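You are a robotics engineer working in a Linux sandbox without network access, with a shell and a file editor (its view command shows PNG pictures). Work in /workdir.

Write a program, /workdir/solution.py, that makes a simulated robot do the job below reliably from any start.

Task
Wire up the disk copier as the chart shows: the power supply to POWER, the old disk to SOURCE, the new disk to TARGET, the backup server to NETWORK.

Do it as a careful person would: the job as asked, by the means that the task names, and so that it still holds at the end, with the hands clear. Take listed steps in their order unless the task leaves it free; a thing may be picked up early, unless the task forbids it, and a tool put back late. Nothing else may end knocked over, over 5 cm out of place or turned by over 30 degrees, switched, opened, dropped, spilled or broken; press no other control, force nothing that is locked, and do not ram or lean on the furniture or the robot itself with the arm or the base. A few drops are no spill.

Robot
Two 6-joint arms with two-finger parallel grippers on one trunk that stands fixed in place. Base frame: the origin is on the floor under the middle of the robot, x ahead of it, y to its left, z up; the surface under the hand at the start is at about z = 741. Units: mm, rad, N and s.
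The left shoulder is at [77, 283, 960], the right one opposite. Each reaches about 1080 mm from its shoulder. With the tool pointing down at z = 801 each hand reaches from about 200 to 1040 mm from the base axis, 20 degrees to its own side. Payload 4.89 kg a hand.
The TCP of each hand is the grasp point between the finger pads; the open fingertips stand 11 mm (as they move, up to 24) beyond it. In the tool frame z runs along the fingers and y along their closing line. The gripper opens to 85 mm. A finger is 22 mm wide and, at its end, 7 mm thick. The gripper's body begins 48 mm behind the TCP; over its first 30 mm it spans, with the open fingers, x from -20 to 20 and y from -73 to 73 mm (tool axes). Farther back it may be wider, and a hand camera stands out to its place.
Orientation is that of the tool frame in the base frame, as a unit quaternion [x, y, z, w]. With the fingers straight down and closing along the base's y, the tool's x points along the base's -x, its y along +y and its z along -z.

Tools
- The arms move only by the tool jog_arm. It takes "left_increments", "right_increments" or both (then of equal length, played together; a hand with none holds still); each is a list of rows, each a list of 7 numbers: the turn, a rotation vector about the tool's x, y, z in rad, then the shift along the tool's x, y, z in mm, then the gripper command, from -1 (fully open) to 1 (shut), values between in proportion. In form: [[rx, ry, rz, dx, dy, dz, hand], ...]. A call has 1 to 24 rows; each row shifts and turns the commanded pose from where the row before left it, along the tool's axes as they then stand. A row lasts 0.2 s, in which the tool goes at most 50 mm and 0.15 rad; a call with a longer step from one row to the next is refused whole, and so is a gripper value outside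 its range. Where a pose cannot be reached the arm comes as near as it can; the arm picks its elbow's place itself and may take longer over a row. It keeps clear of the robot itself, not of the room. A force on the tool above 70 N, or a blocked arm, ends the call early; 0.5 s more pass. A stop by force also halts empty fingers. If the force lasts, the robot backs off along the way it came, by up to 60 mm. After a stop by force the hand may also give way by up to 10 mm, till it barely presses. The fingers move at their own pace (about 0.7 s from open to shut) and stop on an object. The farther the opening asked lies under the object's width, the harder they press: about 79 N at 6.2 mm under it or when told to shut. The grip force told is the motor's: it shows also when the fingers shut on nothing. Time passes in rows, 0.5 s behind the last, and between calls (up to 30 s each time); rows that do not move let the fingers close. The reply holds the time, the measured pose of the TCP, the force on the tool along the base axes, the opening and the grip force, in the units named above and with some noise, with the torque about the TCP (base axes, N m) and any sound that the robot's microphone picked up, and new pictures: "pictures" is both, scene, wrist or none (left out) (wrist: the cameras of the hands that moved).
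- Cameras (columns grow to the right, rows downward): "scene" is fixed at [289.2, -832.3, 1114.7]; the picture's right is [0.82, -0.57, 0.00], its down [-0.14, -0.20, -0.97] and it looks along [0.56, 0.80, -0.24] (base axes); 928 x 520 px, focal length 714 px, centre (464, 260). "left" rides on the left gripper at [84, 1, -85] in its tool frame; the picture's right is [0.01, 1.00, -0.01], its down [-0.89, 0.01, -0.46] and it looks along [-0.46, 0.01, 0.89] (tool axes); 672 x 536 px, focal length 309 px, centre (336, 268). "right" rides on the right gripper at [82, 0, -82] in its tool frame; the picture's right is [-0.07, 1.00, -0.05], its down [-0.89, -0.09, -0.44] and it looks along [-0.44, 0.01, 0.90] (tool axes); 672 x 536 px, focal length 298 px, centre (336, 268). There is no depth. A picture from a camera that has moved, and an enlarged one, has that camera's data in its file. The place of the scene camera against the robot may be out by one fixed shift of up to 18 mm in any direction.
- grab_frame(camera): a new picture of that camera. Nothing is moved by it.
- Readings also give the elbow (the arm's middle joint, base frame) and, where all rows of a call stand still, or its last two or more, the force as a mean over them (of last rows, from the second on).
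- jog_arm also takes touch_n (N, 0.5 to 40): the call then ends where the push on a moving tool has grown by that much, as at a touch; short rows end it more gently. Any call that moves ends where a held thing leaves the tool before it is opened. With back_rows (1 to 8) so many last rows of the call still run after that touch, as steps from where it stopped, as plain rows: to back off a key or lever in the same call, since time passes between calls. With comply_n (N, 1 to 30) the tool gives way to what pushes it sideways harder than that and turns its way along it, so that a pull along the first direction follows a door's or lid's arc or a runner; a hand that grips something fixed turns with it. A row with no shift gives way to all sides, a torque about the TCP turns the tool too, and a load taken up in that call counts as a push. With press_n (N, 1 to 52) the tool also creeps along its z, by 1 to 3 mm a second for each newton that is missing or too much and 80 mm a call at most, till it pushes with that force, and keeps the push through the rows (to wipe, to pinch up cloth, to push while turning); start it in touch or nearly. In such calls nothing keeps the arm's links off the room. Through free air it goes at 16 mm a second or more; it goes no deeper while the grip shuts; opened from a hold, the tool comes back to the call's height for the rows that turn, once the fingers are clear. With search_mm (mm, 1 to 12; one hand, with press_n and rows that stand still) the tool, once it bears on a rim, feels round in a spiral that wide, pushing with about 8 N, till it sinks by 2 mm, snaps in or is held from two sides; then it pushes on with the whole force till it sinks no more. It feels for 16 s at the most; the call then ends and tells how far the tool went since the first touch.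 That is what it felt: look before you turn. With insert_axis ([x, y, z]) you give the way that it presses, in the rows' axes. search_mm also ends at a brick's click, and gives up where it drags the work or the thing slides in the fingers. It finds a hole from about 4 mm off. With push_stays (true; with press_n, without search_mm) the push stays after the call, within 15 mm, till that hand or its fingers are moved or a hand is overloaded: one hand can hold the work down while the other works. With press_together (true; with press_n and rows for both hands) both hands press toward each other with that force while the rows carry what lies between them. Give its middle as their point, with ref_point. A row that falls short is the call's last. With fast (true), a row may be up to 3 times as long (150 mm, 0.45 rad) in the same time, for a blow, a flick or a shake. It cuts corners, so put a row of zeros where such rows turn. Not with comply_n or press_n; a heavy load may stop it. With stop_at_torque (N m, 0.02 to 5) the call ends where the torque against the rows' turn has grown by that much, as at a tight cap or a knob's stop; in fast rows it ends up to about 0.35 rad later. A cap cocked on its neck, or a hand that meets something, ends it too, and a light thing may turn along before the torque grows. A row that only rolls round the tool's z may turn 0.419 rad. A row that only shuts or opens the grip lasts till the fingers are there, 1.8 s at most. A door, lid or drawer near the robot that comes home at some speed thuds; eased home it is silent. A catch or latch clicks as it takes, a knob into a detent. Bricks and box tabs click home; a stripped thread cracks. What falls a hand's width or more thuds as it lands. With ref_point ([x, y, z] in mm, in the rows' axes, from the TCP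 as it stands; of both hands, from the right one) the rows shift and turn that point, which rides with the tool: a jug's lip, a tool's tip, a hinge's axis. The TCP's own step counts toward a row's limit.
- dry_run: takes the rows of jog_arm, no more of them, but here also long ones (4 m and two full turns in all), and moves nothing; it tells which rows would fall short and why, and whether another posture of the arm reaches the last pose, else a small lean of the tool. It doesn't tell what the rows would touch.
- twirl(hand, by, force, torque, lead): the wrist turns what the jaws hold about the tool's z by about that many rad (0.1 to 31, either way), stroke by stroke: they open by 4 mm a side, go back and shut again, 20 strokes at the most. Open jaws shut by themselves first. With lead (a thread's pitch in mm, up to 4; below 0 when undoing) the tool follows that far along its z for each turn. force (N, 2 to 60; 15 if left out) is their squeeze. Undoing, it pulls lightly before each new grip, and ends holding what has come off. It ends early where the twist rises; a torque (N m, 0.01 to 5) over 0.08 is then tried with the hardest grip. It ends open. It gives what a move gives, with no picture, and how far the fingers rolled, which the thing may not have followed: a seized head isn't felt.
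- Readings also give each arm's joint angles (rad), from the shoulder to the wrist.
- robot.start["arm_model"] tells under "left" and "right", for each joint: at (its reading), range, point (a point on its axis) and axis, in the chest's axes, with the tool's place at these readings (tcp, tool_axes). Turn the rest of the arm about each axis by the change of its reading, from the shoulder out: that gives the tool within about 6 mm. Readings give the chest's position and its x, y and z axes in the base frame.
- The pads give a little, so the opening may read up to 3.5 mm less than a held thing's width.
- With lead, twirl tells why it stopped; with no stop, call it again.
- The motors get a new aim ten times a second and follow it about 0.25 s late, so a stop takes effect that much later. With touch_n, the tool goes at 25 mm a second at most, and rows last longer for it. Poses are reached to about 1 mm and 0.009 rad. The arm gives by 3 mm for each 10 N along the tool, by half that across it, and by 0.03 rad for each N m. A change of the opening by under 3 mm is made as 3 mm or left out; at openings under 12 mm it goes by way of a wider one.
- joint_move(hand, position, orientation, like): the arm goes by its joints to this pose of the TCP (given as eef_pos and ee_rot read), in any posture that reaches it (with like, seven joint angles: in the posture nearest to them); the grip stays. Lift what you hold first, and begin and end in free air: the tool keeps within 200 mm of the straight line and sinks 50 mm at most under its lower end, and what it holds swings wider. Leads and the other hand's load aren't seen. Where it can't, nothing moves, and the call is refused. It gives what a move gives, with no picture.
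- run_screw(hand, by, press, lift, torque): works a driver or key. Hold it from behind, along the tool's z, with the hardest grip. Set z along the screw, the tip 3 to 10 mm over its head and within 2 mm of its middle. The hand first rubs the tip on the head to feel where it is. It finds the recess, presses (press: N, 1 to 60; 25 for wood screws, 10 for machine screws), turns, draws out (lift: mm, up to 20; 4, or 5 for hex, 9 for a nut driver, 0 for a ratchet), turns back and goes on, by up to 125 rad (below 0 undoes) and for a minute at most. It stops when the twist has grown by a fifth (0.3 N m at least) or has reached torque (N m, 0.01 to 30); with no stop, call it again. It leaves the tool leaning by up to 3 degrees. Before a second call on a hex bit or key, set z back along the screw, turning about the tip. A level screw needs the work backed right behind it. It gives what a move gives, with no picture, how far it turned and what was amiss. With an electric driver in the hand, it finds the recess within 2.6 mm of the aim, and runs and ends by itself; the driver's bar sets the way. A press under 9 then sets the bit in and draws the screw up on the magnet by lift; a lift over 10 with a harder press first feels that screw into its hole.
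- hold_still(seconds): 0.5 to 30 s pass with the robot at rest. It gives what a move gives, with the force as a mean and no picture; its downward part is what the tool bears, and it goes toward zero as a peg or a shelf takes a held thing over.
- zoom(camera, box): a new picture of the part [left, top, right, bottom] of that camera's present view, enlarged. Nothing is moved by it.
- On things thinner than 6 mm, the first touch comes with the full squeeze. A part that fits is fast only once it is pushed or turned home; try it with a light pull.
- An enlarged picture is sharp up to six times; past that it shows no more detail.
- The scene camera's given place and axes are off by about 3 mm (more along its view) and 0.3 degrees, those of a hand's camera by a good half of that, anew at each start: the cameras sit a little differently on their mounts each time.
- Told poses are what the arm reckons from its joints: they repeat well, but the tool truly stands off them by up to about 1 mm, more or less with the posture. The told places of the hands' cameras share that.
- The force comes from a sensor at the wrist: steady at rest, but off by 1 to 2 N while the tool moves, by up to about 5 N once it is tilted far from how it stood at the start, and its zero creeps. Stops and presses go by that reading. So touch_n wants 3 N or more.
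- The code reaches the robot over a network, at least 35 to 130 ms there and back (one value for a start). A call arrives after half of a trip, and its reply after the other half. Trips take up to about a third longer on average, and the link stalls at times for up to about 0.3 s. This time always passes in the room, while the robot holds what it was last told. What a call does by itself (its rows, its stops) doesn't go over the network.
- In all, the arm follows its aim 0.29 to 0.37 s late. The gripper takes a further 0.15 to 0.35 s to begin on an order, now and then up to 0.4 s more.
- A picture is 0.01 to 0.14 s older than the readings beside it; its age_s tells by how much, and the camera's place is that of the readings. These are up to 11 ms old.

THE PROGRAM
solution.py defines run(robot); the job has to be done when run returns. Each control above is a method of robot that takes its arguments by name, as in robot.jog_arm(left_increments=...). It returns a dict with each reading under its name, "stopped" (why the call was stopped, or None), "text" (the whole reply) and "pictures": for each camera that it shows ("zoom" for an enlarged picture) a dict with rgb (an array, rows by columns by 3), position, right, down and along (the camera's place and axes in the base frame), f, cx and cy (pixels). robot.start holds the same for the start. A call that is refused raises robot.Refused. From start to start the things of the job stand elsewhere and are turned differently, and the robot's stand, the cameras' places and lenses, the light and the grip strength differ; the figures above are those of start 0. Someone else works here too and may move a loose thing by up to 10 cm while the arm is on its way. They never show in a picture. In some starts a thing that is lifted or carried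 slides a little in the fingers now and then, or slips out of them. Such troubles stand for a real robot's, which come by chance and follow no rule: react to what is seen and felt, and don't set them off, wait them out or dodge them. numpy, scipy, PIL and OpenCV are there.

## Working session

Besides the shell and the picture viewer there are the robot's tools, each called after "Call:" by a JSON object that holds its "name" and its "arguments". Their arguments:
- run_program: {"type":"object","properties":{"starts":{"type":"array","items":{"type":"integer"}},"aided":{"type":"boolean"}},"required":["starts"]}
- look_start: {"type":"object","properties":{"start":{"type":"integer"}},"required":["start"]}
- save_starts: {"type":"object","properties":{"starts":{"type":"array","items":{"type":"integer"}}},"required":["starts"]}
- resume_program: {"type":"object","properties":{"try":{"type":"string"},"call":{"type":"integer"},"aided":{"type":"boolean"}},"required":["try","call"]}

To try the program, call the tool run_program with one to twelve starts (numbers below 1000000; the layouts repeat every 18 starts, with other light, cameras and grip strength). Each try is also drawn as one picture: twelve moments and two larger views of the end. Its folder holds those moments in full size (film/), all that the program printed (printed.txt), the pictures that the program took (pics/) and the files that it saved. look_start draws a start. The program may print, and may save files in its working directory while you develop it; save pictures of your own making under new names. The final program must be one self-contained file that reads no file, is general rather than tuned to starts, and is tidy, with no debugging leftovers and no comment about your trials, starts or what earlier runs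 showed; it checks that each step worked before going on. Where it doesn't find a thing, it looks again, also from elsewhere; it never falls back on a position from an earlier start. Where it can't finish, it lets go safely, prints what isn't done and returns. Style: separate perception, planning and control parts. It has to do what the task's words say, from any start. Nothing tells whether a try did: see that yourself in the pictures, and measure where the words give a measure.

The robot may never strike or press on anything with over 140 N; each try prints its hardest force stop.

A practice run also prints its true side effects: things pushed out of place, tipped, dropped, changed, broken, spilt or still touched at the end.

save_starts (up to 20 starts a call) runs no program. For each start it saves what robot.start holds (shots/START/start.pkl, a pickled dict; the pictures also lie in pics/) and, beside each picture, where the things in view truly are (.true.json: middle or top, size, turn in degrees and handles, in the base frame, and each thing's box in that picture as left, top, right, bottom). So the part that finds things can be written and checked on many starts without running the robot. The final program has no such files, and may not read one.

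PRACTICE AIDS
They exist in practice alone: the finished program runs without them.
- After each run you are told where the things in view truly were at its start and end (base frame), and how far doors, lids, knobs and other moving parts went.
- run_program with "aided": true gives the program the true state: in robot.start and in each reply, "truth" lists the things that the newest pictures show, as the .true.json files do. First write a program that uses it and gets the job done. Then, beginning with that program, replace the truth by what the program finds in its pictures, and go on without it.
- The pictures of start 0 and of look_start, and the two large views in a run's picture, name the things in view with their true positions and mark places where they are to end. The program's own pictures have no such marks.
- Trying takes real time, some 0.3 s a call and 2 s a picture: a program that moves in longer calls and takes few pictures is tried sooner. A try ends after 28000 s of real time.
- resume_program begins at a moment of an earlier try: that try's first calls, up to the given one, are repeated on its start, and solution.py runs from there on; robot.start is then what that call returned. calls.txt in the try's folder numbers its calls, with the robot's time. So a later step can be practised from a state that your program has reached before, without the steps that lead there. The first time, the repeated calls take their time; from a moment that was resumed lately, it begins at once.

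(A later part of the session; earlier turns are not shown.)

```bash
cd /workdir && cat src/p0_head.py src/p1_fit.py
```

```text
"""Wire up the disk copier: four leads, eight plugs, each pushed home from the front.

The file has five parts: what the things look like, perception (pictures to poses),
planning (poses to hand poses and paths), control (hand poses to robot calls) and the job.
Units are mm, rad and N, in the robot's base frame unless a name says otherwise.
"""
from collections import Counter
from contextlib import suppress
from dataclasses import dataclass, field, replace
from functools import cached_property, lru_cache
from itertools import combinations, cycle, groupby, islice, permutations, product, zip_longest

import cv2
import numpy as np
from scipy.ndimage import map_coordinates
from scipy.optimize import least_squares
from scipy.spatial import KDTree
from scipy.spatial.distance import cdist
from scipy.spatial.transform import Rotation

DEG = np.pi / 180
UP = np.array([0.0, 0.0, 1.0])


# ======================================================================================
# The things of the job, and geometry
# ======================================================================================

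@dataclass(frozen=True)
class PlugShape:
    """A plug's frame lies in the middle of its body, with x towards the tip."""
    width: float
    height: float
    rounding: float
    tip: float
    roll_period: float          # rolled by this much, it fits its socket again
    length: float = 26.0
    boot: float = 10.0
    boot_radii: tuple = (4.05, 2.95)

    def rest_height(self, roll):
        inner = np.array([self.width, self.height]) / 2 - self.rounding
        return inner @ np.abs([np.sin(roll), np.cos(roll)]) + self.rounding


ROUND = PlugShape(11.5, 11.5, 2.6, 10.0, 90 * DEG, length=25.3)
FLAT = PlugShape(17.0, 10.0, 1.4, 10.0, 180 * DEG)
SQUARE = PlugShape(15.0, 13.0, 1.4, 14.0, 180 * DEG)


@dataclass(frozen=True)
class Link:
    """One line of the chart: the lead that joins a box to a port of the copier."""
    colour: str
    shape: PlugShape
    cord: float
    box: str
    port: str
    side: int                   # +1 left, -1 right

    @property
    def sockets(self):
        return {self.box, self.port}

    def bars(self, other):
        """Whether this lead, once plugged in, lies between another one and its sockets."""
        return self.side == other.side and abs(BOX_SLOT[self.box]) > abs(BOX_SLOT[other.box])


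LINKS = (Link("black", ROUND, 314.0, "power supply", "POWER", 1),
         Link("blue", FLAT, 264.0, "old disk", "SOURCE", 1),
         Link("orange", FLAT, 264.0, "new disk", "TARGET", -1),
         Link("yellow", SQUARE, 314.0, "backup server", "NETWORK", -1))

HANDS = {1: "left", -1: "right"}
BOX_DEPTH = 120.0
BOX_SIZE = {"power supply": (74.0, 85.0), "old disk": (114.0, 80.0), "copier": (198.0, 95.0),
            "new disk": (114.0, 80.0), "backup server": (74.0, 105.0)}      # width, height
BOX_SLOT = {"power supply": 262.0, "old disk": 160.5, "copier": 0.0,
            "new disk": -160.5, "backup server": -262.0}                    # along the row
PORT_SLOT = {"POWER": 75.0, "SOURCE": 25.0, "TARGET": -25.0, "NETWORK": -75.0}
END_BOX = {1: "power supply", -1: "backup server"}
PLATE = (26.22, 22.27)          # the white plate round each socket
SOCKET_HEIGHT = 45.0
TABLE = np.array([(-200.0, -680.0), (520.0, 680.0)])        # corners, in the row's frame
RAIL = (120, -302, 0), (134, 302, 42)                       # corners, in the row's frame
DISK = (42, -53, 0), (92, 53, 169)                          # corners, in its dock's frame
CHART = (-12, -160, -235), (110, 262, 110)                  # corners, from its green tile
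CHART_LEAN = 25 * DEG
CORD_RADIUS = 2.3
LOOP_HEIGHT = 30.0              # a connected cord stands about this far off the table
FULL_OPENING = 85.0
ROUGH_TABLE_Z = 741.0           # only steers the first search; the height is then measured


class Trouble(Exception):
    """A step did not work; the job looks again and tries anew."""


class Slip(Trouble):
    """What the fingers held has left them or does not sit right in them."""


def box_of(socket):
    return "copier" if socket in PORT_SLOT else socket


def heading(yaw):
    return np.array([np.cos(yaw), np.sin(yaw), 0.0])


def bearing_of(ways):
    return np.arctan2(ways[..., 1], ways[..., 0])


def wrap(angle, period=2 * np.pi):
    return (angle + period / 2) % period - period / 2


def unit(vectors):
    return vectors / np.maximum(np.linalg.norm(vectors, axis=-1, keepdims=True), 1e-9)


def turn_matrix(yaw, pitch=0.0, roll=0.0):
    """Yaw about z, then pitch (nose up), then roll about the nose."""
    (cy, cp, cr), (sy, sp, sr) = np.cos([yaw, pitch, roll]), np.sin([yaw, pitch, roll])
    return (np.array([[cy, -sy, 0], [sy, cy, 0], [0, 0, 1]])
            @ np.array([[cp, 0, -sp], [0, 1, 0], [sp, 0, cp]])
            @ np.array([[1, 0, 0], [0, cr, -sr], [0, sr, cr]]))


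@dataclass(frozen=True, eq=False)
class Pose:
    """Where a thing is. A box's pose is at the foot of its front, with x into the box."""
    at: np.ndarray
    yaw: float
    pitch: float = 0.0
    roll: float = 0.0

    @staticmethod
    def of(numbers):
        return Pose(np.array(numbers[:3], float), *numbers[3:])

    @staticmethod
    def with_axes(at, axes):
        return Pose(np.array(at, float), np.arctan2(axes[1, 0], axes[0, 0]),
                    np.arcsin(np.clip(axes[2, 0], -1, 1)), np.arctan2(axes[2, 1], axes[2, 2]))

    @property
    def numbers(self):
        return np.array([*self.at, self.yaw, self.pitch, self.roll])

    @cached_property
    def axes(self):
        return turn_matrix(self.yaw, self.pitch, self.roll)

    def world(self, points):
        return self.at + np.asarray(points, float) @ self.axes.T

    def local(self, points):
        return (np.asarray(points, float) - self.at) @ self.axes

    def shifted(self, x=0.0, y=0.0, z=0.0):
        return replace(self, at=self.world([x, y, z]))

    def moved(self, step):
        return replace(self, at=self.at + step)

    def inverse(self):
        return Pose.with_axes(-self.at @ self.axes, self.axes.T)

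    def __matmul__(self, other):
        """The pose that `other` is in this pose's frame."""
        return Pose.with_axes(self.world(other.at), self.axes @ other.axes)


@dataclass(frozen=True, eq=False)
class Block:
    """A cuboid between two corners in a pose's frame."""
    pose: Pose
    low: tuple
    high: tuple

    def corners(self, margin=0.0):
        spans = zip(np.subtract(self.low, margin), np.add(self.high, margin))
        return self.pose.world(list(product(*spans)))

    def distance(self, points):
        """Below zero inside."""
        local = self.pose.local(points)
        beyond = np.maximum(self.low - local, local - self.high)
        return np.linalg.norm(np.maximum(beyond, 0), axis=-1) + np.minimum(beyond.max(-1), 0)


@dataclass
class Bench:
    """What is known of the work."""
    row: Pose                   # the copier's place in the row; table and rail go with it
    boxes: dict
    chart: Pose = None
    seated: set = field(default_factory=set)        # the sockets that hold their plugs

    @property
    def table_z(self):
        return self.row.at[2]

    def inside_table(self, points):
        """How far points are from the table's edge; below zero beyond it."""
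        local = self.row.local(points)[..., :2]
        return np.minimum(local - TABLE[0], TABLE[1] - local).min(-1)

    def socket(self, name):
        """A port of the copier or a box's one socket, with x into it."""
        return self.boxes[box_of(name)].shifted(0.0, PORT_SLOT.get(name, 0.0), SOCKET_HEIGHT)

    def connected(self):
        return [link for link in LINKS if link.sockets <= self.seated]

    def note_socket(self, name, plate):
        foot = Pose(np.append(plate.at[:2], self.table_z), plate.yaw)
        self.boxes[box_of(name)] = foot.shifted(y=-PORT_SLOT.get(name, 0.0))

    def along(self, point):
        return self.row.local(point)[1]

    def depth(self, point):
        return self.row.local(point)[0]

    def blocks(self, without=None):
        """All that stands on the table."""
        blocks = [Block(self.row, *RAIL)]
        for name, pose in self.boxes.items():
            width, height = BOX_SIZE[name]
            if name != without:
                blocks.append(Block(pose, (0, -width / 2, 0), (BOX_DEPTH, width / 2, height)))
            if name.endswith("disk"):
                blocks.append(Block(pose, *DISK))
        if self.chart is None:
            blocks.append(Block(self.row, (135, -370, 0), (520, 370, 350)))
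        else:
            blocks.append(Block(self.chart, *CHART))
        return blocks + [Block(self.socket(name), (-42, -9, -7), (0, 9, 7)) for name in self.seated]


def finger_reach(opening):
    """How far the fingertips stand beyond the TCP: they swing out as they shut."""
    return np.sqrt(57.0 ** 2 - (opening / 2 - 5) ** 2) - 32.3


def finger_blocks(hand, opening):
    """The fingers and their links. A hand's frame lies at the TCP, with z up along the
    gripper and x away from the camera; pitch swings the fingertips forward."""
    tip, pad = -finger_reach(opening), opening / 2
    parts = [(11, pad, pad + 7, tip, tip + 7), (11, pad, pad + 13.5, tip + 7, tip + 38),
             (16, max(pad - 8, 0), pad + 34, tip + 38, 36),
             (20, 0, max(pad + 34, 60), 36, 54), (20, 0, max(pad + 33, 68), 54, 80)]
    return [Block(hand, (-x, min(sign * near, sign * far), low),
                  (x, max(sign * near, sign * far), high))
            for (x, near, far, low, high), sign in product(parts, (-1, 1))]


def wrist_blocks(hand):
    """The gripper's body, its connector, the camera and the wrist."""
    return [Block(hand, (-38, -45, 80), (38, 45, 190)), Block(hand, (32, -18, 82), (55, 18, 120)),
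            Block(hand, (-105, -30, 80), (-38, 30, 118)), Block(hand, (-60, -60, 190), (55, 60, 300))]


# ======================================================================================
# Perception: pictures and outline fitting
# ======================================================================================

class Picture:
    """A picture with its camera. `mount` corrects the told camera pose (shift, turn)."""

    def __init__(self, data, mount=np.zeros(6)):
        self.data = data
        told = Rotation.from_matrix(np.array([data["right"], data["down"], data["along"]]).T)
        self.eye = np.array(data["position"]) + told.apply(mount[:3])
        self.axes = (told * Rotation.from_rotvec(mount[3:])).as_matrix()
        self.f = data["f"]
        self.centre = np.array([data["cx"], data["cy"]]) - 0.5
        self.size = np.array(data["rgb"].shape[1::-1])

    @property
    def rgb(self):
        """Colours scaled so that a light grey is about 1."""
        return self.data["rgb"] / np.float32(160.0)

    def project(self, points):
        seen = (np.asarray(points, float) - self.eye) @ self.axes
        return self.centre + self.f * seen[..., :2] / np.maximum(seen[..., 2:], 1.0)

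    def pixels_per_mm(self, point):
        return self.f / max((point - self.eye) @ self.axes[:, 2], 1.0)

    def on_level(self, pixels, z):
        flat = (np.asarray(pixels, float) - self.centre) / self.f
        rays = np.concatenate([flat, np.ones_like(flat[..., :1])], -1) @ self.axes.T
        return self.eye + rays * (z - self.eye[2]) / np.minimum(rays[..., 2:], -1e-3)

    def shows(self, pixels, margin=0):
        return np.all((pixels >= margin) & (pixels <= self.size - 1 - margin), axis=-1)


def sample(image, pixels):
    return map_coordinates(image, [pixels[..., 1], pixels[..., 0]], order=1, mode="nearest")


def contrast_image(picture, colour):
    """An image that is higher on things of this colour than around them."""
    red, green, blue = cv2.GaussianBlur(picture.rgb, (0, 0), 0.9).transpose(2, 0, 1)
    if colour == "white":
        return np.sqrt(np.minimum(np.minimum(red, green), blue))
    if colour == "black":
        return -1.3 * np.sqrt(np.maximum(np.maximum(red, green), blue) + 0.3)
    warmth = (red - blue) / (red + blue + 0.5)
    return 1.5 * (-warmth if colour == "blue" else warmth)


@dataclass
class Edges:
    """Where the picture has an edge near each point of an outline."""
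    points: np.ndarray          # in the thing's frame
    pixels: np.ndarray
    normals: np.ndarray
    strength: np.ndarray        # 0 to 1

    def misses(self, picture, pose):
        return np.sum((picture.project(pose.world(self.points)) - self.pixels) * self.normals, 1)


def find_edges(picture, image, outline, pose, reach, full_step):
    """Search `reach` mm across the outline for the nearest clear fall of the image."""
    points, tangents, outward = outline(pose.local(picture.eye))
    pixels = picture.project(pose.world(points))
    along = picture.project(pose.world(points + 0.2 * tangents)) - pixels
    normals = unit(along[:, ::-1] * [1, -1])
    out = picture.project(pose.world(points + 0.2 * outward)) - pixels
    normals *= np.where(np.sum(normals * out, 1) < 0, -1, 1)[:, None]

    scale = picture.pixels_per_mm(pose.at)
    span, half = np.clip(reach * scale, 2.0, 90.0), np.clip(0.2 * scale, 1.0, 2.5)
    offsets = np.arange(-np.ceil(span), np.ceil(span) + 0.1, 0.5)
    line = pixels[:, None] + offsets[:, None] * normals[:, None]
    fall = (sample(image, line - half * normals[:, None])
            - sample(image, line + half * normals[:, None]))
    peak = (fall[:, 1:-1] >= fall[:, :-2]) & (fall[:, 1:-1] > fall[:, 2:])
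    merit = peak * fall[:, 1:-1] * (1 - 0.6 * (offsets[1:-1] / span) ** 2)
    best, rows = merit.argmax(1) + 1, np.arange(len(points))
    before, top, after = (fall[rows, best + k] for k in (-1, 0, 1))
    nudge = np.clip((after - before) / np.maximum(4 * top - 2 * before - 2 * after, 1e-9), -1, 1)
    found = pixels + (offsets[best] + 0.5 * nudge)[:, None] * normals
    strength = np.clip(1.25 * top / full_step - 0.25, 0, 1) * peak[rows, best - 1]
    return Edges(points, found, normals, strength * picture.shows(found, 3))


def fit_outline(picture, image, outline, pose, prior, reaches, full_step):
    """Move a pose until its outline lies on the picture's edges.

    `prior` gives a pose's misses against what is known already, in standard deviations.
    Returns the pose and the share of the outline that the picture bears out.
    """
    numbers = pose.numbers
    nudges = np.diag([1e-2] * 3 + [1e-4] * 3)
    damping = np.diag([1 / 12.0] * 3 + [1 / 0.5] * 3)
    for reach in reaches:
        edges = find_edges(picture, image, outline, Pose.of(numbers), reach, full_step)
        spread = max(0.3 * reach * picture.pixels_per_mm(numbers[:3]), 0.6)

        def misses(trial):
            tried = Pose.of(trial)
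            return np.concatenate([edges.misses(picture, tried) / spread, prior(tried)])

        for _ in range(2):
            now = misses(numbers)
            slopes = np.array([(misses(numbers + n) - now) / n.sum() for n in nudges]).T
            weights = np.ones(len(now))
            count = len(edges.points)
            weights[:count] = np.sqrt(edges.strength / (1 + now[:count] ** 2))
            numbers = numbers - np.linalg.lstsq(np.vstack([slopes * weights[:, None], damping]),
                                                np.append(now * weights, np.zeros(6)), rcond=None)[0]
    pose = Pose.of(numbers)
    edges = find_edges(picture, image, outline, pose, reaches[-1], full_step)
    tolerance = max(0.35 * picture.pixels_per_mm(pose.at), 1.0)
    agreement = np.exp(-0.5 * (edges.misses(picture, pose) / tolerance) ** 2)
    return pose, float(np.mean(edges.strength * agreement))


# ======================================================================================
# Perception: sockets, boxes and the chart
# ======================================================================================

def plate_outline(slots=(0.0,)):
    """The rims of the socket plates at these places along a front."""
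    half = np.array(PLATE) / 2
    rim = []
    for slot, sign, share in product(slots, (-1, 1), np.linspace(-0.78, 0.78, 12)):
        rim.append([(0, slot + sign * half[0], share * half[1]), (0, 0, 1), (0, sign, 0)])
        rim.append([(0, slot + share * half[0], sign * half[1]), (0, 1, 0), (0, 0, sign)])
    parts = np.array(rim, float).transpose(1, 0, 2)
    return lambda eye: parts


def fit_plate(picture, guess, height_doubt, slots=(0.0,), image=None):
    def prior(pose):
        return [(pose.at[2] - guess.at[2]) / height_doubt, (pose.yaw - guess.yaw) / 0.4,
                pose.pitch / 1e-3, pose.roll / 1e-3]

    image = contrast_image(picture, "white") if image is None else image
    return fit_outline(picture, image, plate_outline(slots), guess, prior, (4, 3, 2, 1, 0.5), 0.04)


def find_plate_near(picture, guess, reach, slots=(0.0,)):
    """The plate, or line of plates, that lies within `reach` (ahead, aside) of a guess, with
    or without plugs in it."""
    image = contrast_image(picture, "white")
    rim, _, outward = plate_outline(slots)(picture.eye)
    shifts = np.array(list(product(*(np.arange(-most, most + 0.1, 1.5) for most in reach), [0])))
    fits = []
    for yaw in guess.yaw + np.array([0, -8, 8]) * DEG:
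        inside, outside = (sample(image, picture.project(
            replace(guess, yaw=yaw).world(rim + way * outward) + shifts[:, None])) for way in (-1.2, 1.2))
        shift = shifts[np.clip(inside - outside, -0.1, 0.1).sum(1).argmax()]
        fits.append(fit_plate(picture, Pose(guess.at + shift, yaw), 1.5, slots, image))
    return max(fits, key=lambda fit: fit[1])


def socket_is_empty(picture, plate):
    """Seen from above, a plug hides the white of the plate under the hole."""
    image = contrast_image(picture, "white")
    under, corners = (sample(image, picture.project(plate.world(list(product([0], across, [height])))))
                      for across, height in (((-4, -2, 0, 2, 4), -8.3), ((-11, -10, 10, 11), 8.3)))
    return np.sort(under)[-2] > 0.82 * np.median(corners)


def plate_blobs(picture, image, socket_z):
    """Pixels of bright patches that have a plate's size and a hole in their middle."""
    found = []
    for level in np.linspace(*np.percentile(image, [4, 99.9]), 30):
        contours, family = cv2.findContours(np.uint8(image > level), cv2.RETR_CCOMP,
                                            cv2.CHAIN_APPROX_SIMPLE)
        for hole, (_, _, _, parent) in zip(contours, family[0] if contours else ()):
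            if parent < 0 or len(contours[parent]) > 2000:
                continue
            outer, inner = cv2.moments(contours[parent]), cv2.moments(hole)
            if outer["m00"] < 40 or not 0.02 < inner["m00"] / outer["m00"] < 0.45:
                continue
            middle, hole_middle = (np.array([m["m10"], m["m01"]]) / m["m00"] for m in (outer, inner))
            size = np.sqrt(outer["m00"])
            due = np.sqrt(np.prod(PLATE)) * picture.pixels_per_mm(picture.on_level(middle, socket_z))
            if (np.linalg.norm(middle - hole_middle) < 0.12 * size and 0.5 < size / due < 1.35
                    and all(np.linalg.norm(middle - other) > 0.4 * size for other in found)):
                found.append(middle)
    return found


def box_round_plate(picture, plate):
    """Which box a plate is on, by the paint round it."""
    def colour(spots):
        pixels = picture.project(plate.world([(0, y, z) for y, z in spots]))
        return np.array([np.median(sample(layer, pixels)) for layer in picture.rgb.transpose(2, 0, 1)])

    paint = colour(product((-17, 17), (-12, -6, 0, 6))) / colour(product((-11, -8, 8, 11), (7.5, 9)))
    if paint.max() - paint.min() > 0.15 and paint.max() > 1.55 * paint.min():
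        return ("old disk", "new disk", "backup server")[paint.argmax()]
    return "copier" if paint.mean() < 0.48 else "power supply"


def find_plates(picture, socket_z, height_doubt):
    """The poses of the empty sockets' plates in a picture."""
    image = contrast_image(picture, "white")
    plates = []
    for pixel in plate_blobs(picture, image, socket_z):
        guess = Pose(picture.on_level(pixel, socket_z), 0.0)
        pose, share = max((fit_plate(picture, replace(guess, yaw=yaw), height_doubt, image=image)
                           for yaw in (-0.3, 0.0, 0.3)), key=lambda fit: fit[1])
        if share > 0.7 and abs(pose.at[2] - socket_z) < 2 + 2 * height_doubt:
            plates.append(pose)
    return plates


def find_copier(picture):
    """The copier's pose, from its four plates in a line; None if they are not seen."""
    image = contrast_image(picture, "white")
    socket_z = ROUGH_TABLE_Z + SOCKET_HEIGHT
    blobs = plate_blobs(picture, image, socket_z)
    spots = sorted((picture.on_level(pixel, socket_z) for pixel in blobs), key=lambda at: at[1])
    slots = list(PORT_SLOT.values())
    best, best_share = None, 0.7
    for right, left in combinations(spots, 2):
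        if abs(np.linalg.norm(left - right) / np.ptp(slots) - 1) > 0.15:
            continue
        if cdist(np.linspace(right, left, 4), spots).min(1).max() < 8:
            guess = Pose((left + right) / 2, np.arctan2(right[0] - left[0], left[1] - right[1]))
            pose, share = fit_plate(picture, guess, 20.0, slots, image)
            if share > best_share:
                best, best_share = Pose(pose.at - SOCKET_HEIGHT * UP, pose.yaw), share
    return best


def find_chart(picture, row):
    """The leaning chart's pose, from its red, green and blue tiles; None if they are not seen."""
    red, green, blue = cv2.GaussianBlur(picture.rgb, (0, 0), 0.8).transpose(2, 0, 1)
    tiles = []
    for mask in (red > 1.5 * np.maximum(green, blue), (green > 1.3 * red) & (green > 1.12 * blue),
                 (blue > 1.5 * red) & (blue > 1.15 * green)):
        mask = cv2.morphologyEx(np.uint8(mask), cv2.MORPH_CLOSE, np.ones((3, 3)))
        _, _, stats, middles = cv2.connectedComponentsWithStats(mask)
        depth, along, _ = row.local(picture.on_level(middles[1:], row.at[2] + 215)).T
        areas = stats[1:, cv2.CC_STAT_AREA] * ((depth > 130) & (depth < 520) & (np.abs(along) < 400))
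        if areas.max(initial=0) < 120:
            return None
        tiles.append(middles[1 + areas.argmax()])
    # The tiles stand twice as high as they lie apart, whatever the chart's size.
    trials = [picture.on_level(tiles, row.at[2] + height) for height in range(170, 231)]
    spots = min(trials, key=lambda at: abs(np.linalg.norm(at[0] - at[2]) - row.local(at[1])[2]))
    if np.linalg.norm(spots[1] - spots.mean(0)) > 20:
        return None
    across = spots[0] - spots[2]
    return Pose(spots.mean(0), np.arctan2(-across[0], across[1]), -CHART_LEAN)


def calibrate_camera(views):
    """How the camera truly sits, from (picture, fitted pose) views of one plate.

    Returns the mount's correction and the plate's pose.
    """
    edges = [find_edges(picture, contrast_image(picture, "white"), plate_outline(), pose, 0.5, 0.04)
             for picture, pose in views]

    def misses(numbers):
        mount, plate = numbers[:6], Pose.of(numbers[6:10])
        parts = [mount[:3] / 2.0, mount[3:] / (0.2 * DEG), numbers[10:] / 0.25]
        for (picture, _), seen, arm_error in zip(views, edges, numbers[10:].reshape(-1, 3)):
            moved = replace(plate, at=plate.at + arm_error)
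            parts.append(seen.strength * seen.misses(Picture(picture.data, mount), moved))
        return np.concatenate(parts)

    start = np.concatenate([np.zeros(6), views[0][1].numbers[:4], np.zeros(3 * len(views))])
    numbers = least_squares(misses, start, x_scale="jac", loss="soft_l1", f_scale=2.0).x
    return numbers[:6], Pose.of(numbers[6:10])
```

```bash
cd /workdir && cat src/p2_plugs.py src/p3_plan.py
```

```text
# ======================================================================================
# Perception: plugs and cords
# ======================================================================================

def plug_outline(shape):
    """The silhouette of a plug's body and boot. The shiny tip is left out."""
    inner = np.array([shape.length, shape.width, shape.height]) / 2 - shape.rounding
    axes = np.eye(3)

    def outline(eye):
        parts = []
        for k, first, second in product(range(3), (-1, 1), (-1, 1)):
            faces = first * axes[k - 1], second * axes[k - 2]
            corner = faces[0] + faces[1]
            view = eye - corner * inner
            if (view @ faces[0]) * (view @ faces[1]) > 0:
                continue
            out = unit(np.cross(view, axes[k]))
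            out *= np.sign(out @ corner)
            for share in np.linspace(-0.92, 0.92, int(2 + 1.3 * inner[k])):
                parts.append([(corner + share * axes[k]) * inner + shape.rounding * out, axes[k], out])
        for share, sign in product(np.linspace(0.1, 0.92, 7), (-1, 1)):
            middle = -(shape.length / 2 + share * shape.boot) * axes[0]
            out = sign * unit(np.cross(eye - middle, axes[0]))
            parts.append([middle + np.interp(share, (0, 1), shape.boot_radii) * out, axes[0], out])
        parts = np.array(parts)
        beside = parts[:, 0] + 0.6 * parts[:, 2]
        sight = beside[:, None] + np.arange(-24, 24.1)[:, None] * unit(eye - beside)[:, None]
        return parts[~inside_plug(shape, sight).any(1)].transpose(1, 0, 2)

    return outline


def inside_plug(shape, points):
    inner = np.array([shape.length, shape.width, shape.height]) / 2 - shape.rounding
    in_body = np.linalg.norm(np.maximum(np.abs(points) - inner, 0), axis=-1) < shape.rounding
    share = (-points[..., 0] - shape.length / 2) / shape.boot
    radius = np.interp(share, (0, 1), shape.boot_radii, left=0.0, right=0.0)
    return in_body | (np.hypot(points[..., 1], points[..., 2]) < radius)


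def fit_plug(picture, link, guesses, prior, reaches=(6, 4, 3, 2, 1, 0.6)):
    """The best fit that any of the guesses leads to, as (pose, share of the outline seen)."""
    image, outline = contrast_image(picture, link.colour), plug_outline(link.shape)
    return max((fit_outline(picture, image, outline, guess, prior, reaches, 0.12)
                for guess in guesses), key=lambda fit: fit[1])


def fit_lying_plug(picture, link, guess, table_z):
    """A plug on the table may lie on any face, and may be propped up by a cord."""
    def prior(pose):
        lift = pose.at[2] - table_z - link.shape.rest_height(pose.roll)
        return [(lift - link.shape.length / 2 * abs(pose.pitch)) / 0.3, pose.pitch / 0.05]

    rolls = guess.roll + np.arange(0, link.shape.roll_period - 0.1, 45 * DEG)
    pixel = picture.project(guess.at)
    guesses = [Pose(picture.on_level(pixel, table_z + link.shape.rest_height(roll)), guess.yaw, 0.0, roll)
               for roll in rolls]
    pose, share = fit_plug(picture, link, guesses, prior)
    return replace(pose, roll=wrap(pose.roll, link.shape.roll_period)), share


def plug_lead(picture, link, plug):
    """How far a plug's front edge is ahead of where this pose has it; None if it is not seen.

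    Seen from behind and above, this edge stays clear between the fingers and at the socket.
    """
    points, tangents, outward = plug_outline(link.shape)(plug.local(picture.eye))
    edge = points[(tangents[:, 1] > 0.5) & (outward[:, 0] > 0) & (points[:, 2] > 0)]
    if len(edge) < 3:
        return None
    shifts = np.arange(-9, 9, 0.1)
    pixels = picture.project(plug.world(edge + shifts[:, None, None] * [1, 0, 0]))
    levels = sample(contrast_image(picture, link.colour), pixels).mean(1)
    fall = levels[:-8] - levels[8:]
    if fall.max() < 0.06:
        return None
    first = np.argmax(fall > max(0.4 * fall.max(), 0.06))
    return shifts[4 + first + fall[first:first + 12].argmax()]


def ramp(values, low, high):
    return np.clip((values - low) / (high - low), 0, 1)


class TopView:
    """The table from straight above, a millimetre to the pixel, pieced together from pictures."""
    CORNER, SIZE = np.array([720.0, 520.0]), (1440, 800)

    def __init__(self, bench, pictures, screens):
        """Earlier pictures go before later ones. `screens` are blocks that hide the table."""
        self.bench, self.eye = bench, pictures[0].eye
        self.rgb = np.ones((*self.SIZE[::-1], 3), np.float32)
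        self.known = np.zeros(self.SIZE[::-1], bool)
        (right, near), (left, far) = np.int32(self.CORNER - TABLE[:, ::-1])
        table = np.zeros_like(self.known)
        table[far + 2:near - 1, left + 2:right - 1] = True
        for picture in pictures:
            clear = np.ones(picture.size[::-1], np.float32)
            for block in screens:
                corners = np.clip(picture.project(block.corners(1.5)), -2e4, 2e4)
                cv2.fillConvexPoly(clear, cv2.convexHull(np.int32(corners)), 0.0)
            shown = (self.flattened(picture, clear) > 0.99) & table
            fresh = shown & ~self.known
            if fresh.any():
                flat = self.flattened(picture, picture.rgb)
                self.rgb[fresh] = flat[fresh] / (np.median(flat[shown], axis=0) + 0.01)
                self.known |= fresh
        self.leads = {colour: mask * self.known for colour, mask in self.lead_masks().items()}

    def flattened(self, picture, image):
        frame = picture.centre + picture.f * np.array([(-1, -4), (1, -4), (1, -2), (-1, -2)]) / 8
        spots = self.pixels(picture.on_level(frame, self.bench.table_z + CORD_RADIUS))
        return cv2.warpPerspective(
            image, cv2.getPerspectiveTransform(np.float32(frame), np.float32(spots)), self.SIZE)

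    def pixels(self, points):
        return self.CORNER - self.bench.row.local(points)[..., 1::-1]

    def points(self, pixels):
        flat = (self.CORNER - pixels)[..., ::-1]
        return self.bench.row.world(np.insert(flat, 2, CORD_RADIUS, axis=-1))

    def lead_masks(self):
        """For each lead's colour, how much each pixel looks like it, from 0 to 1."""
        red, green, blue = cv2.GaussianBlur(self.rgb, (0, 0), 0.6).transpose(2, 0, 1)
        warmth = (red - blue) / (red + blue + 0.3)
        yellowness = ramp((green - blue) / np.maximum(red - blue, 0.05), 0.52, 0.62)
        value = np.maximum(np.maximum(red, green), blue)
        around = cv2.morphologyEx(value * self.known, cv2.MORPH_CLOSE, np.ones((27, 27)))
        masks = {"blue": ramp(-warmth, 0.08, 0.24),
                 "orange": ramp(warmth, 0.12, 0.32) * (1 - yellowness),
                 "yellow": ramp(warmth, 0.12, 0.32) * yellowness}
        # Close beside a coloured lead lies its shadow, so black has to be darker there.
        shadow = cv2.dilate(sum(masks.values()) * self.known, np.ones((11, 11)))
        masks["black"] = (ramp(value / (around + 0.01) + 0.25 * shadow, 0.72, 0.45)
                          * ramp(np.abs(warmth), 0.2, 0.1) * ramp(value, 0.75, 0.55) * ramp(around, 0.3, 0.45))
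        return masks

    def likeness(self, colour, points, where_hidden):
        return sample(self.leads[colour] + np.float32(where_hidden) * ~self.known, self.pixels(points))

    def as_seen(self, link, name):
        """The plug in a socket, moved to where the root of its cord appears on the table."""
        plug = seated_plug(link, self.bench.socket(name))
        sight = cord_root(link, plug) - self.eye
        return plug.moved(-sight * SOCKET_HEIGHT / sight[2])

    @cached_property
    def areas(self):
        """The pixels that each lead takes up; a connected one takes all that its loop spans."""
        areas = {link: np.uint8(self.leads[link.colour] > 0.6) for link in LINKS}
        for link in self.bench.connected():
            ends = self.as_seen(link, link.box), self.as_seen(link, link.port)
            cord = trace_cord(self, replace(link, cord=1.15 * link.cord), *ends)     # nearer looks longer
            cord += (self.eye - cord) * LOOP_HEIGHT / (self.eye[2] - self.bench.table_z)
            loop = np.vstack([self.bench.socket(link.box).at, cord, self.bench.socket(link.port).at])
            areas[link] = cv2.fillPoly(0 * areas[link], [np.int32(self.pixels(loop))], 1)
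        return areas

    def room(self, links, width=1):
        """A function that tells how far points are from those parts of these leads that are
        at least so wide."""
        taken = np.uint8(sum((self.areas[link] for link in links), 0 * self.known) > 0)
        taken = cv2.morphologyEx(taken, cv2.MORPH_OPEN, np.ones((width, width)))
        _, patches, stats, _ = cv2.connectedComponentsWithStats(taken)
        taken[stats[patches, cv2.CC_STAT_AREA] < 120] = 0
        distance = cv2.distanceTransform(1 - taken, cv2.DIST_L2, 5)
        return lambda points: sample(distance, self.pixels(points))


def plug_candidates(view, link):
    """Rough poses of the patches that have a plug's colour and shape, the likeliest first."""
    blurred = cv2.GaussianBlur(view.leads[link.colour], (0, 0), 3.5)
    spots = view.points(2.0 * np.argwhere(blurred[::2, ::2] > 0.62)[:3000, ::-1])
    half = link.shape.width / 2
    body = list(product(range(-11, 12, 4), (2.5 - half, 0, half - 2.5), [0]))
    neck = list(product(range(-34, -14, 3), [0], [0]))
    flanks = list(product((-9, 0, 9), (-half - 5, half + 5), [0]))
    waist = list(product((-26, -22, -18), (-7, 7), [0]))
    ahead = list(product((19, 27, 31), (-4, 0, 4), [0]))
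    yaws = np.arange(-180, 180, 7.5) * DEG
    turns = np.array([turn_matrix(yaw).T for yaw in yaws])
    merit = np.zeros((len(spots), len(yaws)))
    for part, weight in ((body, 0.65), (neck, 0.35), (flanks, -0.3), (waist, -0.3), (ahead, -0.3)):
        merit += weight * view.likeness(link.colour, spots[:, None, None] + part @ turns, 0.2).mean(-1)
    found = []
    while merit.size and merit.max() > 0.55 and len(found) < 4:
        spot, turn = np.unravel_index(merit.argmax(), merit.shape)
        found.append(Pose(spots[spot], yaws[turn]))
        merit[np.all(np.abs(found[-1].local(spots)[:, :2]) < (27, half + 3), axis=1)] = 0
    return found


CORD_STEP = 4.0


def seated_plug(link, socket, gap=0.0):
    """The pose of a plug whose body is `gap` in front of a socket."""
    return socket.shifted(-link.shape.length / 2 - gap)


def cord_root(link, plug):
    return plug.world([-link.shape.length / 2 - link.shape.boot, 0, 0])


def trace_cord(view, link, plug, far_plug=None):
    """Points along a cord from a plug on: the smooth line that keeps best to its colour."""
    gain = cv2.GaussianBlur(view.leads[link.colour], (0, 0), 1.3) + np.float32(0.3) * ~view.known
    start = view.pixels(cord_root(link, plug))
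    way = start - view.pixels(plug.at)
    paths, angles, merits = start[None, None], np.arctan2([way[1]], [way[0]]), np.zeros(1)
    bends = np.array([-26, -16, -9, -4, 0, 4, 9, 16, 26]) * DEG
    steps = round(link.cord / CORD_STEP)
    for left in range(steps - 1, -1, -1):
        angles = (angles[:, None] + bends).ravel()
        ends = (np.repeat(paths[:, -1], len(bends), 0)
                + CORD_STEP * np.stack([np.cos(angles), np.sin(angles)], 1))
        merits = (merits[:, None] - 3 * bends ** 2).ravel() + np.minimum(sample(gain, ends), 0.9)
        if far_plug is not None:
            gap = np.linalg.norm(ends - view.pixels(cord_root(link, far_plug)), axis=1)
            merits -= 0.02 * np.clip(gap - left * CORD_STEP - 12, 0, 50)
        order = np.argsort(-merits)
        cells = np.round(np.column_stack([ends / 1.5, angles / 0.15]))[order] @ [1e7, 1e3, 1]
        keep = order[np.sort(np.unique(cells, return_index=True)[1])[:1500]]
        paths = np.concatenate([paths[keep // len(bends)], ends[keep, None]], 1)
        angles, merits = angles[keep], merits[keep]
    return view.points(paths[0])


def cord_offset(view, colour, spot):
    """How far the cord lies to the left of a pose that runs along it; None if it is seen gone."""
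    offsets = np.arange(-9, 9.1, 0.5)
    points = spot.world(list(product(range(-6, 7, 2), offsets, [0])))
    profile = view.likeness(colour, points, 0.5).reshape(-1, len(offsets)).mean(0) - np.abs(offsets) / 100
    profile = np.convolve(profile, np.hanning(13) / np.hanning(13).sum(), "same")
    return offsets[profile.argmax()] if profile.max() > 0.4 else None


@dataclass
class Lead:
    """A lead as it lies, from one plug along the cord to the other."""
    plugs: list                 # None for a plug that is not seen lying on the table
    cord: np.ndarray
    view: TopView

    def reversed(self):
        return Lead(self.plugs[::-1], self.cord[::-1], self.view)

    def first_plug(self):
        """As it is seen, or else where the cord leads."""
        way = unit(self.cord[0] - self.cord[3])
        return self.plugs[0] or Pose(self.cord[0] + 23 * way, bearing_of(way))

    def places(self):
        """Points along it from tip to tip."""
        first, last = (end.first_plug().world([(x, 0, 0) for x in range(20, -21, -8)])
                       for end in (self, self.reversed()))
        return np.vstack([first, self.cord, last[::-1]])

    def curl(self):
        """How far the cord turns to the left along its length."""
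        return wrap(np.diff(bearing_of(np.diff(self.cord, axis=0)))).sum()


def find_crossing(leads):
    """Where one of two leads, given by their links, hides the other's cord nearest to its own end.
    Returns the upper link, the lower one and the place; None if they do not cross."""
    found = []
    for upper, lower in permutations(leads):
        cord, above = leads[lower].cord, leads[upper].places()
        places = np.linspace(cord[:-1], cord[1:], 5).reshape(-1, 3)
        # Colour bleeds into black, so a little black counts for much.
        over, under = (leads[lower].view.likeness(link.colour, places, 0.0)
                       * (2.5 if link.colour == "black" else 1) for link in (upper, lower))
        hidden = (over > under + 0.2) & (under < 0.7)
        for place, distances in zip(places[hidden], cdist(places[hidden, :2], above[:, :2])):
            if distances.min() < 6:
                found.append((abs(distances.argmin() / len(above) - 0.5), upper, lower, place))
    return max(found, key=lambda crossing: crossing[0])[1:] if found else None


# ======================================================================================
# Planning: where a hand can go
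# ======================================================================================

def shoulder(side):
    return np.array([60.0, 420.0 * side, 960.0])


def arm_plane(side, hand):
    """The bearing of the plane in which the arm's long links lie, and the place of its first
    wrist joint as seen from the shoulder."""
    wrist = hand.world([0, 0, 242]) - shoulder(side)
    bearing = bearing_of(wrist) + side * np.arcsin(min(127 / np.hypot(wrist[0], wrist[1]), 1))
    return bearing, wrist - 100 * unit(np.cross(heading(bearing + np.pi / 2), hand.axes[:, 2]))


def reachable(bench, side, hand):
    """With a bend left in the elbow, the last joint in its range and the wrist off the walls."""
    bearing, joint = arm_plane(side, hand)
    housing = joint + shoulder(side) + 127 * side * heading(bearing + np.pi / 2)
    return (np.hypot(joint @ heading(bearing), joint[2]) < 805 and abs(hand.yaw - bearing) < 2.9
            and abs(bench.row.local(housing)[1]) < TABLE[1, 1] + 75)


@lru_cache(maxsize=None)
def gripper_points(opening):
    """Points on a hand's skin. Fingers that are as far apart as a plug is wide hold one."""
    points, hand = [], Pose(np.zeros(3), 0.0)
    if FLAT.height - 1 <= opening <= FLAT.width:
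        points.append(list(product([26], (-6, 6), [-finger_reach(opening)])))
    for blocks, spacing in ((finger_blocks(hand, opening), 10), (wrist_blocks(hand), 22)):
        for block in blocks:
            grid = np.array(list(product(*(np.linspace(low, high, 2 + int((high - low) / spacing))
                                           for low, high in zip(block.low, block.high)))))
            points.append(grid[block.distance(grid) > -0.1])
    return np.concatenate(points)


def clearance(blocks, hand, opening):
    points = hand.world(gripper_points(round(opening)))
    return min(block.distance(points).min() for block in blocks)


def lowest_point(hand, opening):
    return min(block.corners()[:, 2].min() for block in finger_blocks(hand, opening) + wrist_blocks(hand))


def between(start, goal, step, turn):
    """Poses up to the goal, at most this far apart. The yaw never goes round the back."""
    change = goal.numbers - start.numbers
    count = max(np.linalg.norm(change[:3]) / step, np.abs(change[3:]).sum() / turn)
    return [Pose.of(numbers) for numbers in np.linspace(start.numbers, goal.numbers, 2 + int(count))[1:]]


def route_is_clear(bench, side, route, opening, without=None):
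    """Whether the hand keeps its distance all along; near its ends it may be as close as there."""
    blocks, start, goal = bench.blocks(without), route[0], route[-1]
    ends = [(pose, clearance(blocks, pose, opening)) for pose in (start, goal)]
    floor = min(bench.table_z + 12, *(lowest_point(pose, opening) - 1 for pose in (start, goal)))

    def clear(pose):
        needed = min(14, *(min(room - 1.5, 0.5 * room) + 0.05 * max(np.linalg.norm(pose.at - end.at) - 50, 0)
                           for end, room in ends))
        return ((reachable(bench, side, pose) or np.linalg.norm(pose.at - start.at) < 40)
                and lowest_point(pose, opening) >= floor and clearance(blocks, pose, opening) >= needed)

    return (ends[1][1] > 1 and reachable(bench, side, goal)
            and all(clear(pose) for leg in zip(route, route[1:]) for pose in between(*leg, 14, 0.12)))


def plan_route(bench, side, start, goal, opening):
    """Waypoints from start to goal: straight if that is clear, else higher or farther in front."""
    def drawn_off(pose, height, back):
        rise = max(bench.table_z + height - pose.at[2], 0)
        return pose.moved(rise * UP - back * heading(bench.row.yaw))

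    detours = sorted(product((90, 150, 220, 300), (0, 50, 120)), key=sum)
    routes = [[goal]] + [[drawn_off(start, *way), drawn_off(goal, *way), goal] for way in detours]
    for route in routes:
        if route_is_clear(bench, side, [start] + route, opening):
            return route
    raise Trouble("there is no clear way for the hand")


def park_pose(side):
    return Pose(np.array([430.0, 420.0 * side, 1080.0]), 0.0, 10 * DEG)


def viewpoint(bench, side, depth, along, height, tilt):
    """A hand pose over the row, drawn towards the shoulder as far as the reach asks."""
    pose = Pose(bench.row.world([depth, along, height]), bench.row.yaw, tilt * DEG)
    nearer = np.linspace(pose.at, [400.0, 350.0 * side, pose.at[2]], 30)
    return next((replace(pose, at=at) for at in nearer
                 if reachable(bench, side, replace(pose, at=at + [8, 0, 0]))), park_pose(side))


def calibration_poses(bench, side, plate):
    """Close views of one plate from several directions."""
    poses = [Pose(plate.at - away * heading(plate.yaw + yaw * DEG) + rise * UP,
                  plate.yaw + yaw * DEG, tilt * DEG)
             for yaw, tilt, away, rise in ((0, 18, 50, 50), (40, 18, 75, 60), (0, 0, 55, 100),
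                                           (-40, 18, 75, 60), (0, 42, 70, 45))]
    return [pose for pose in poses
            if reachable(bench, side, pose) and clearance(bench.blocks(), pose, FULL_OPENING) > 12]


def standing_on_table(bench, spot, yaw, tilt, opening, roll=0.0):
    """The hand with its fingertips' middle over a spot and their lowest corner on the table."""
    hand = Pose(spot, yaw, tilt, roll).shifted(z=finger_reach(opening))
    return hand.moved((bench.table_z - lowest_point(hand, opening)) * UP)
```

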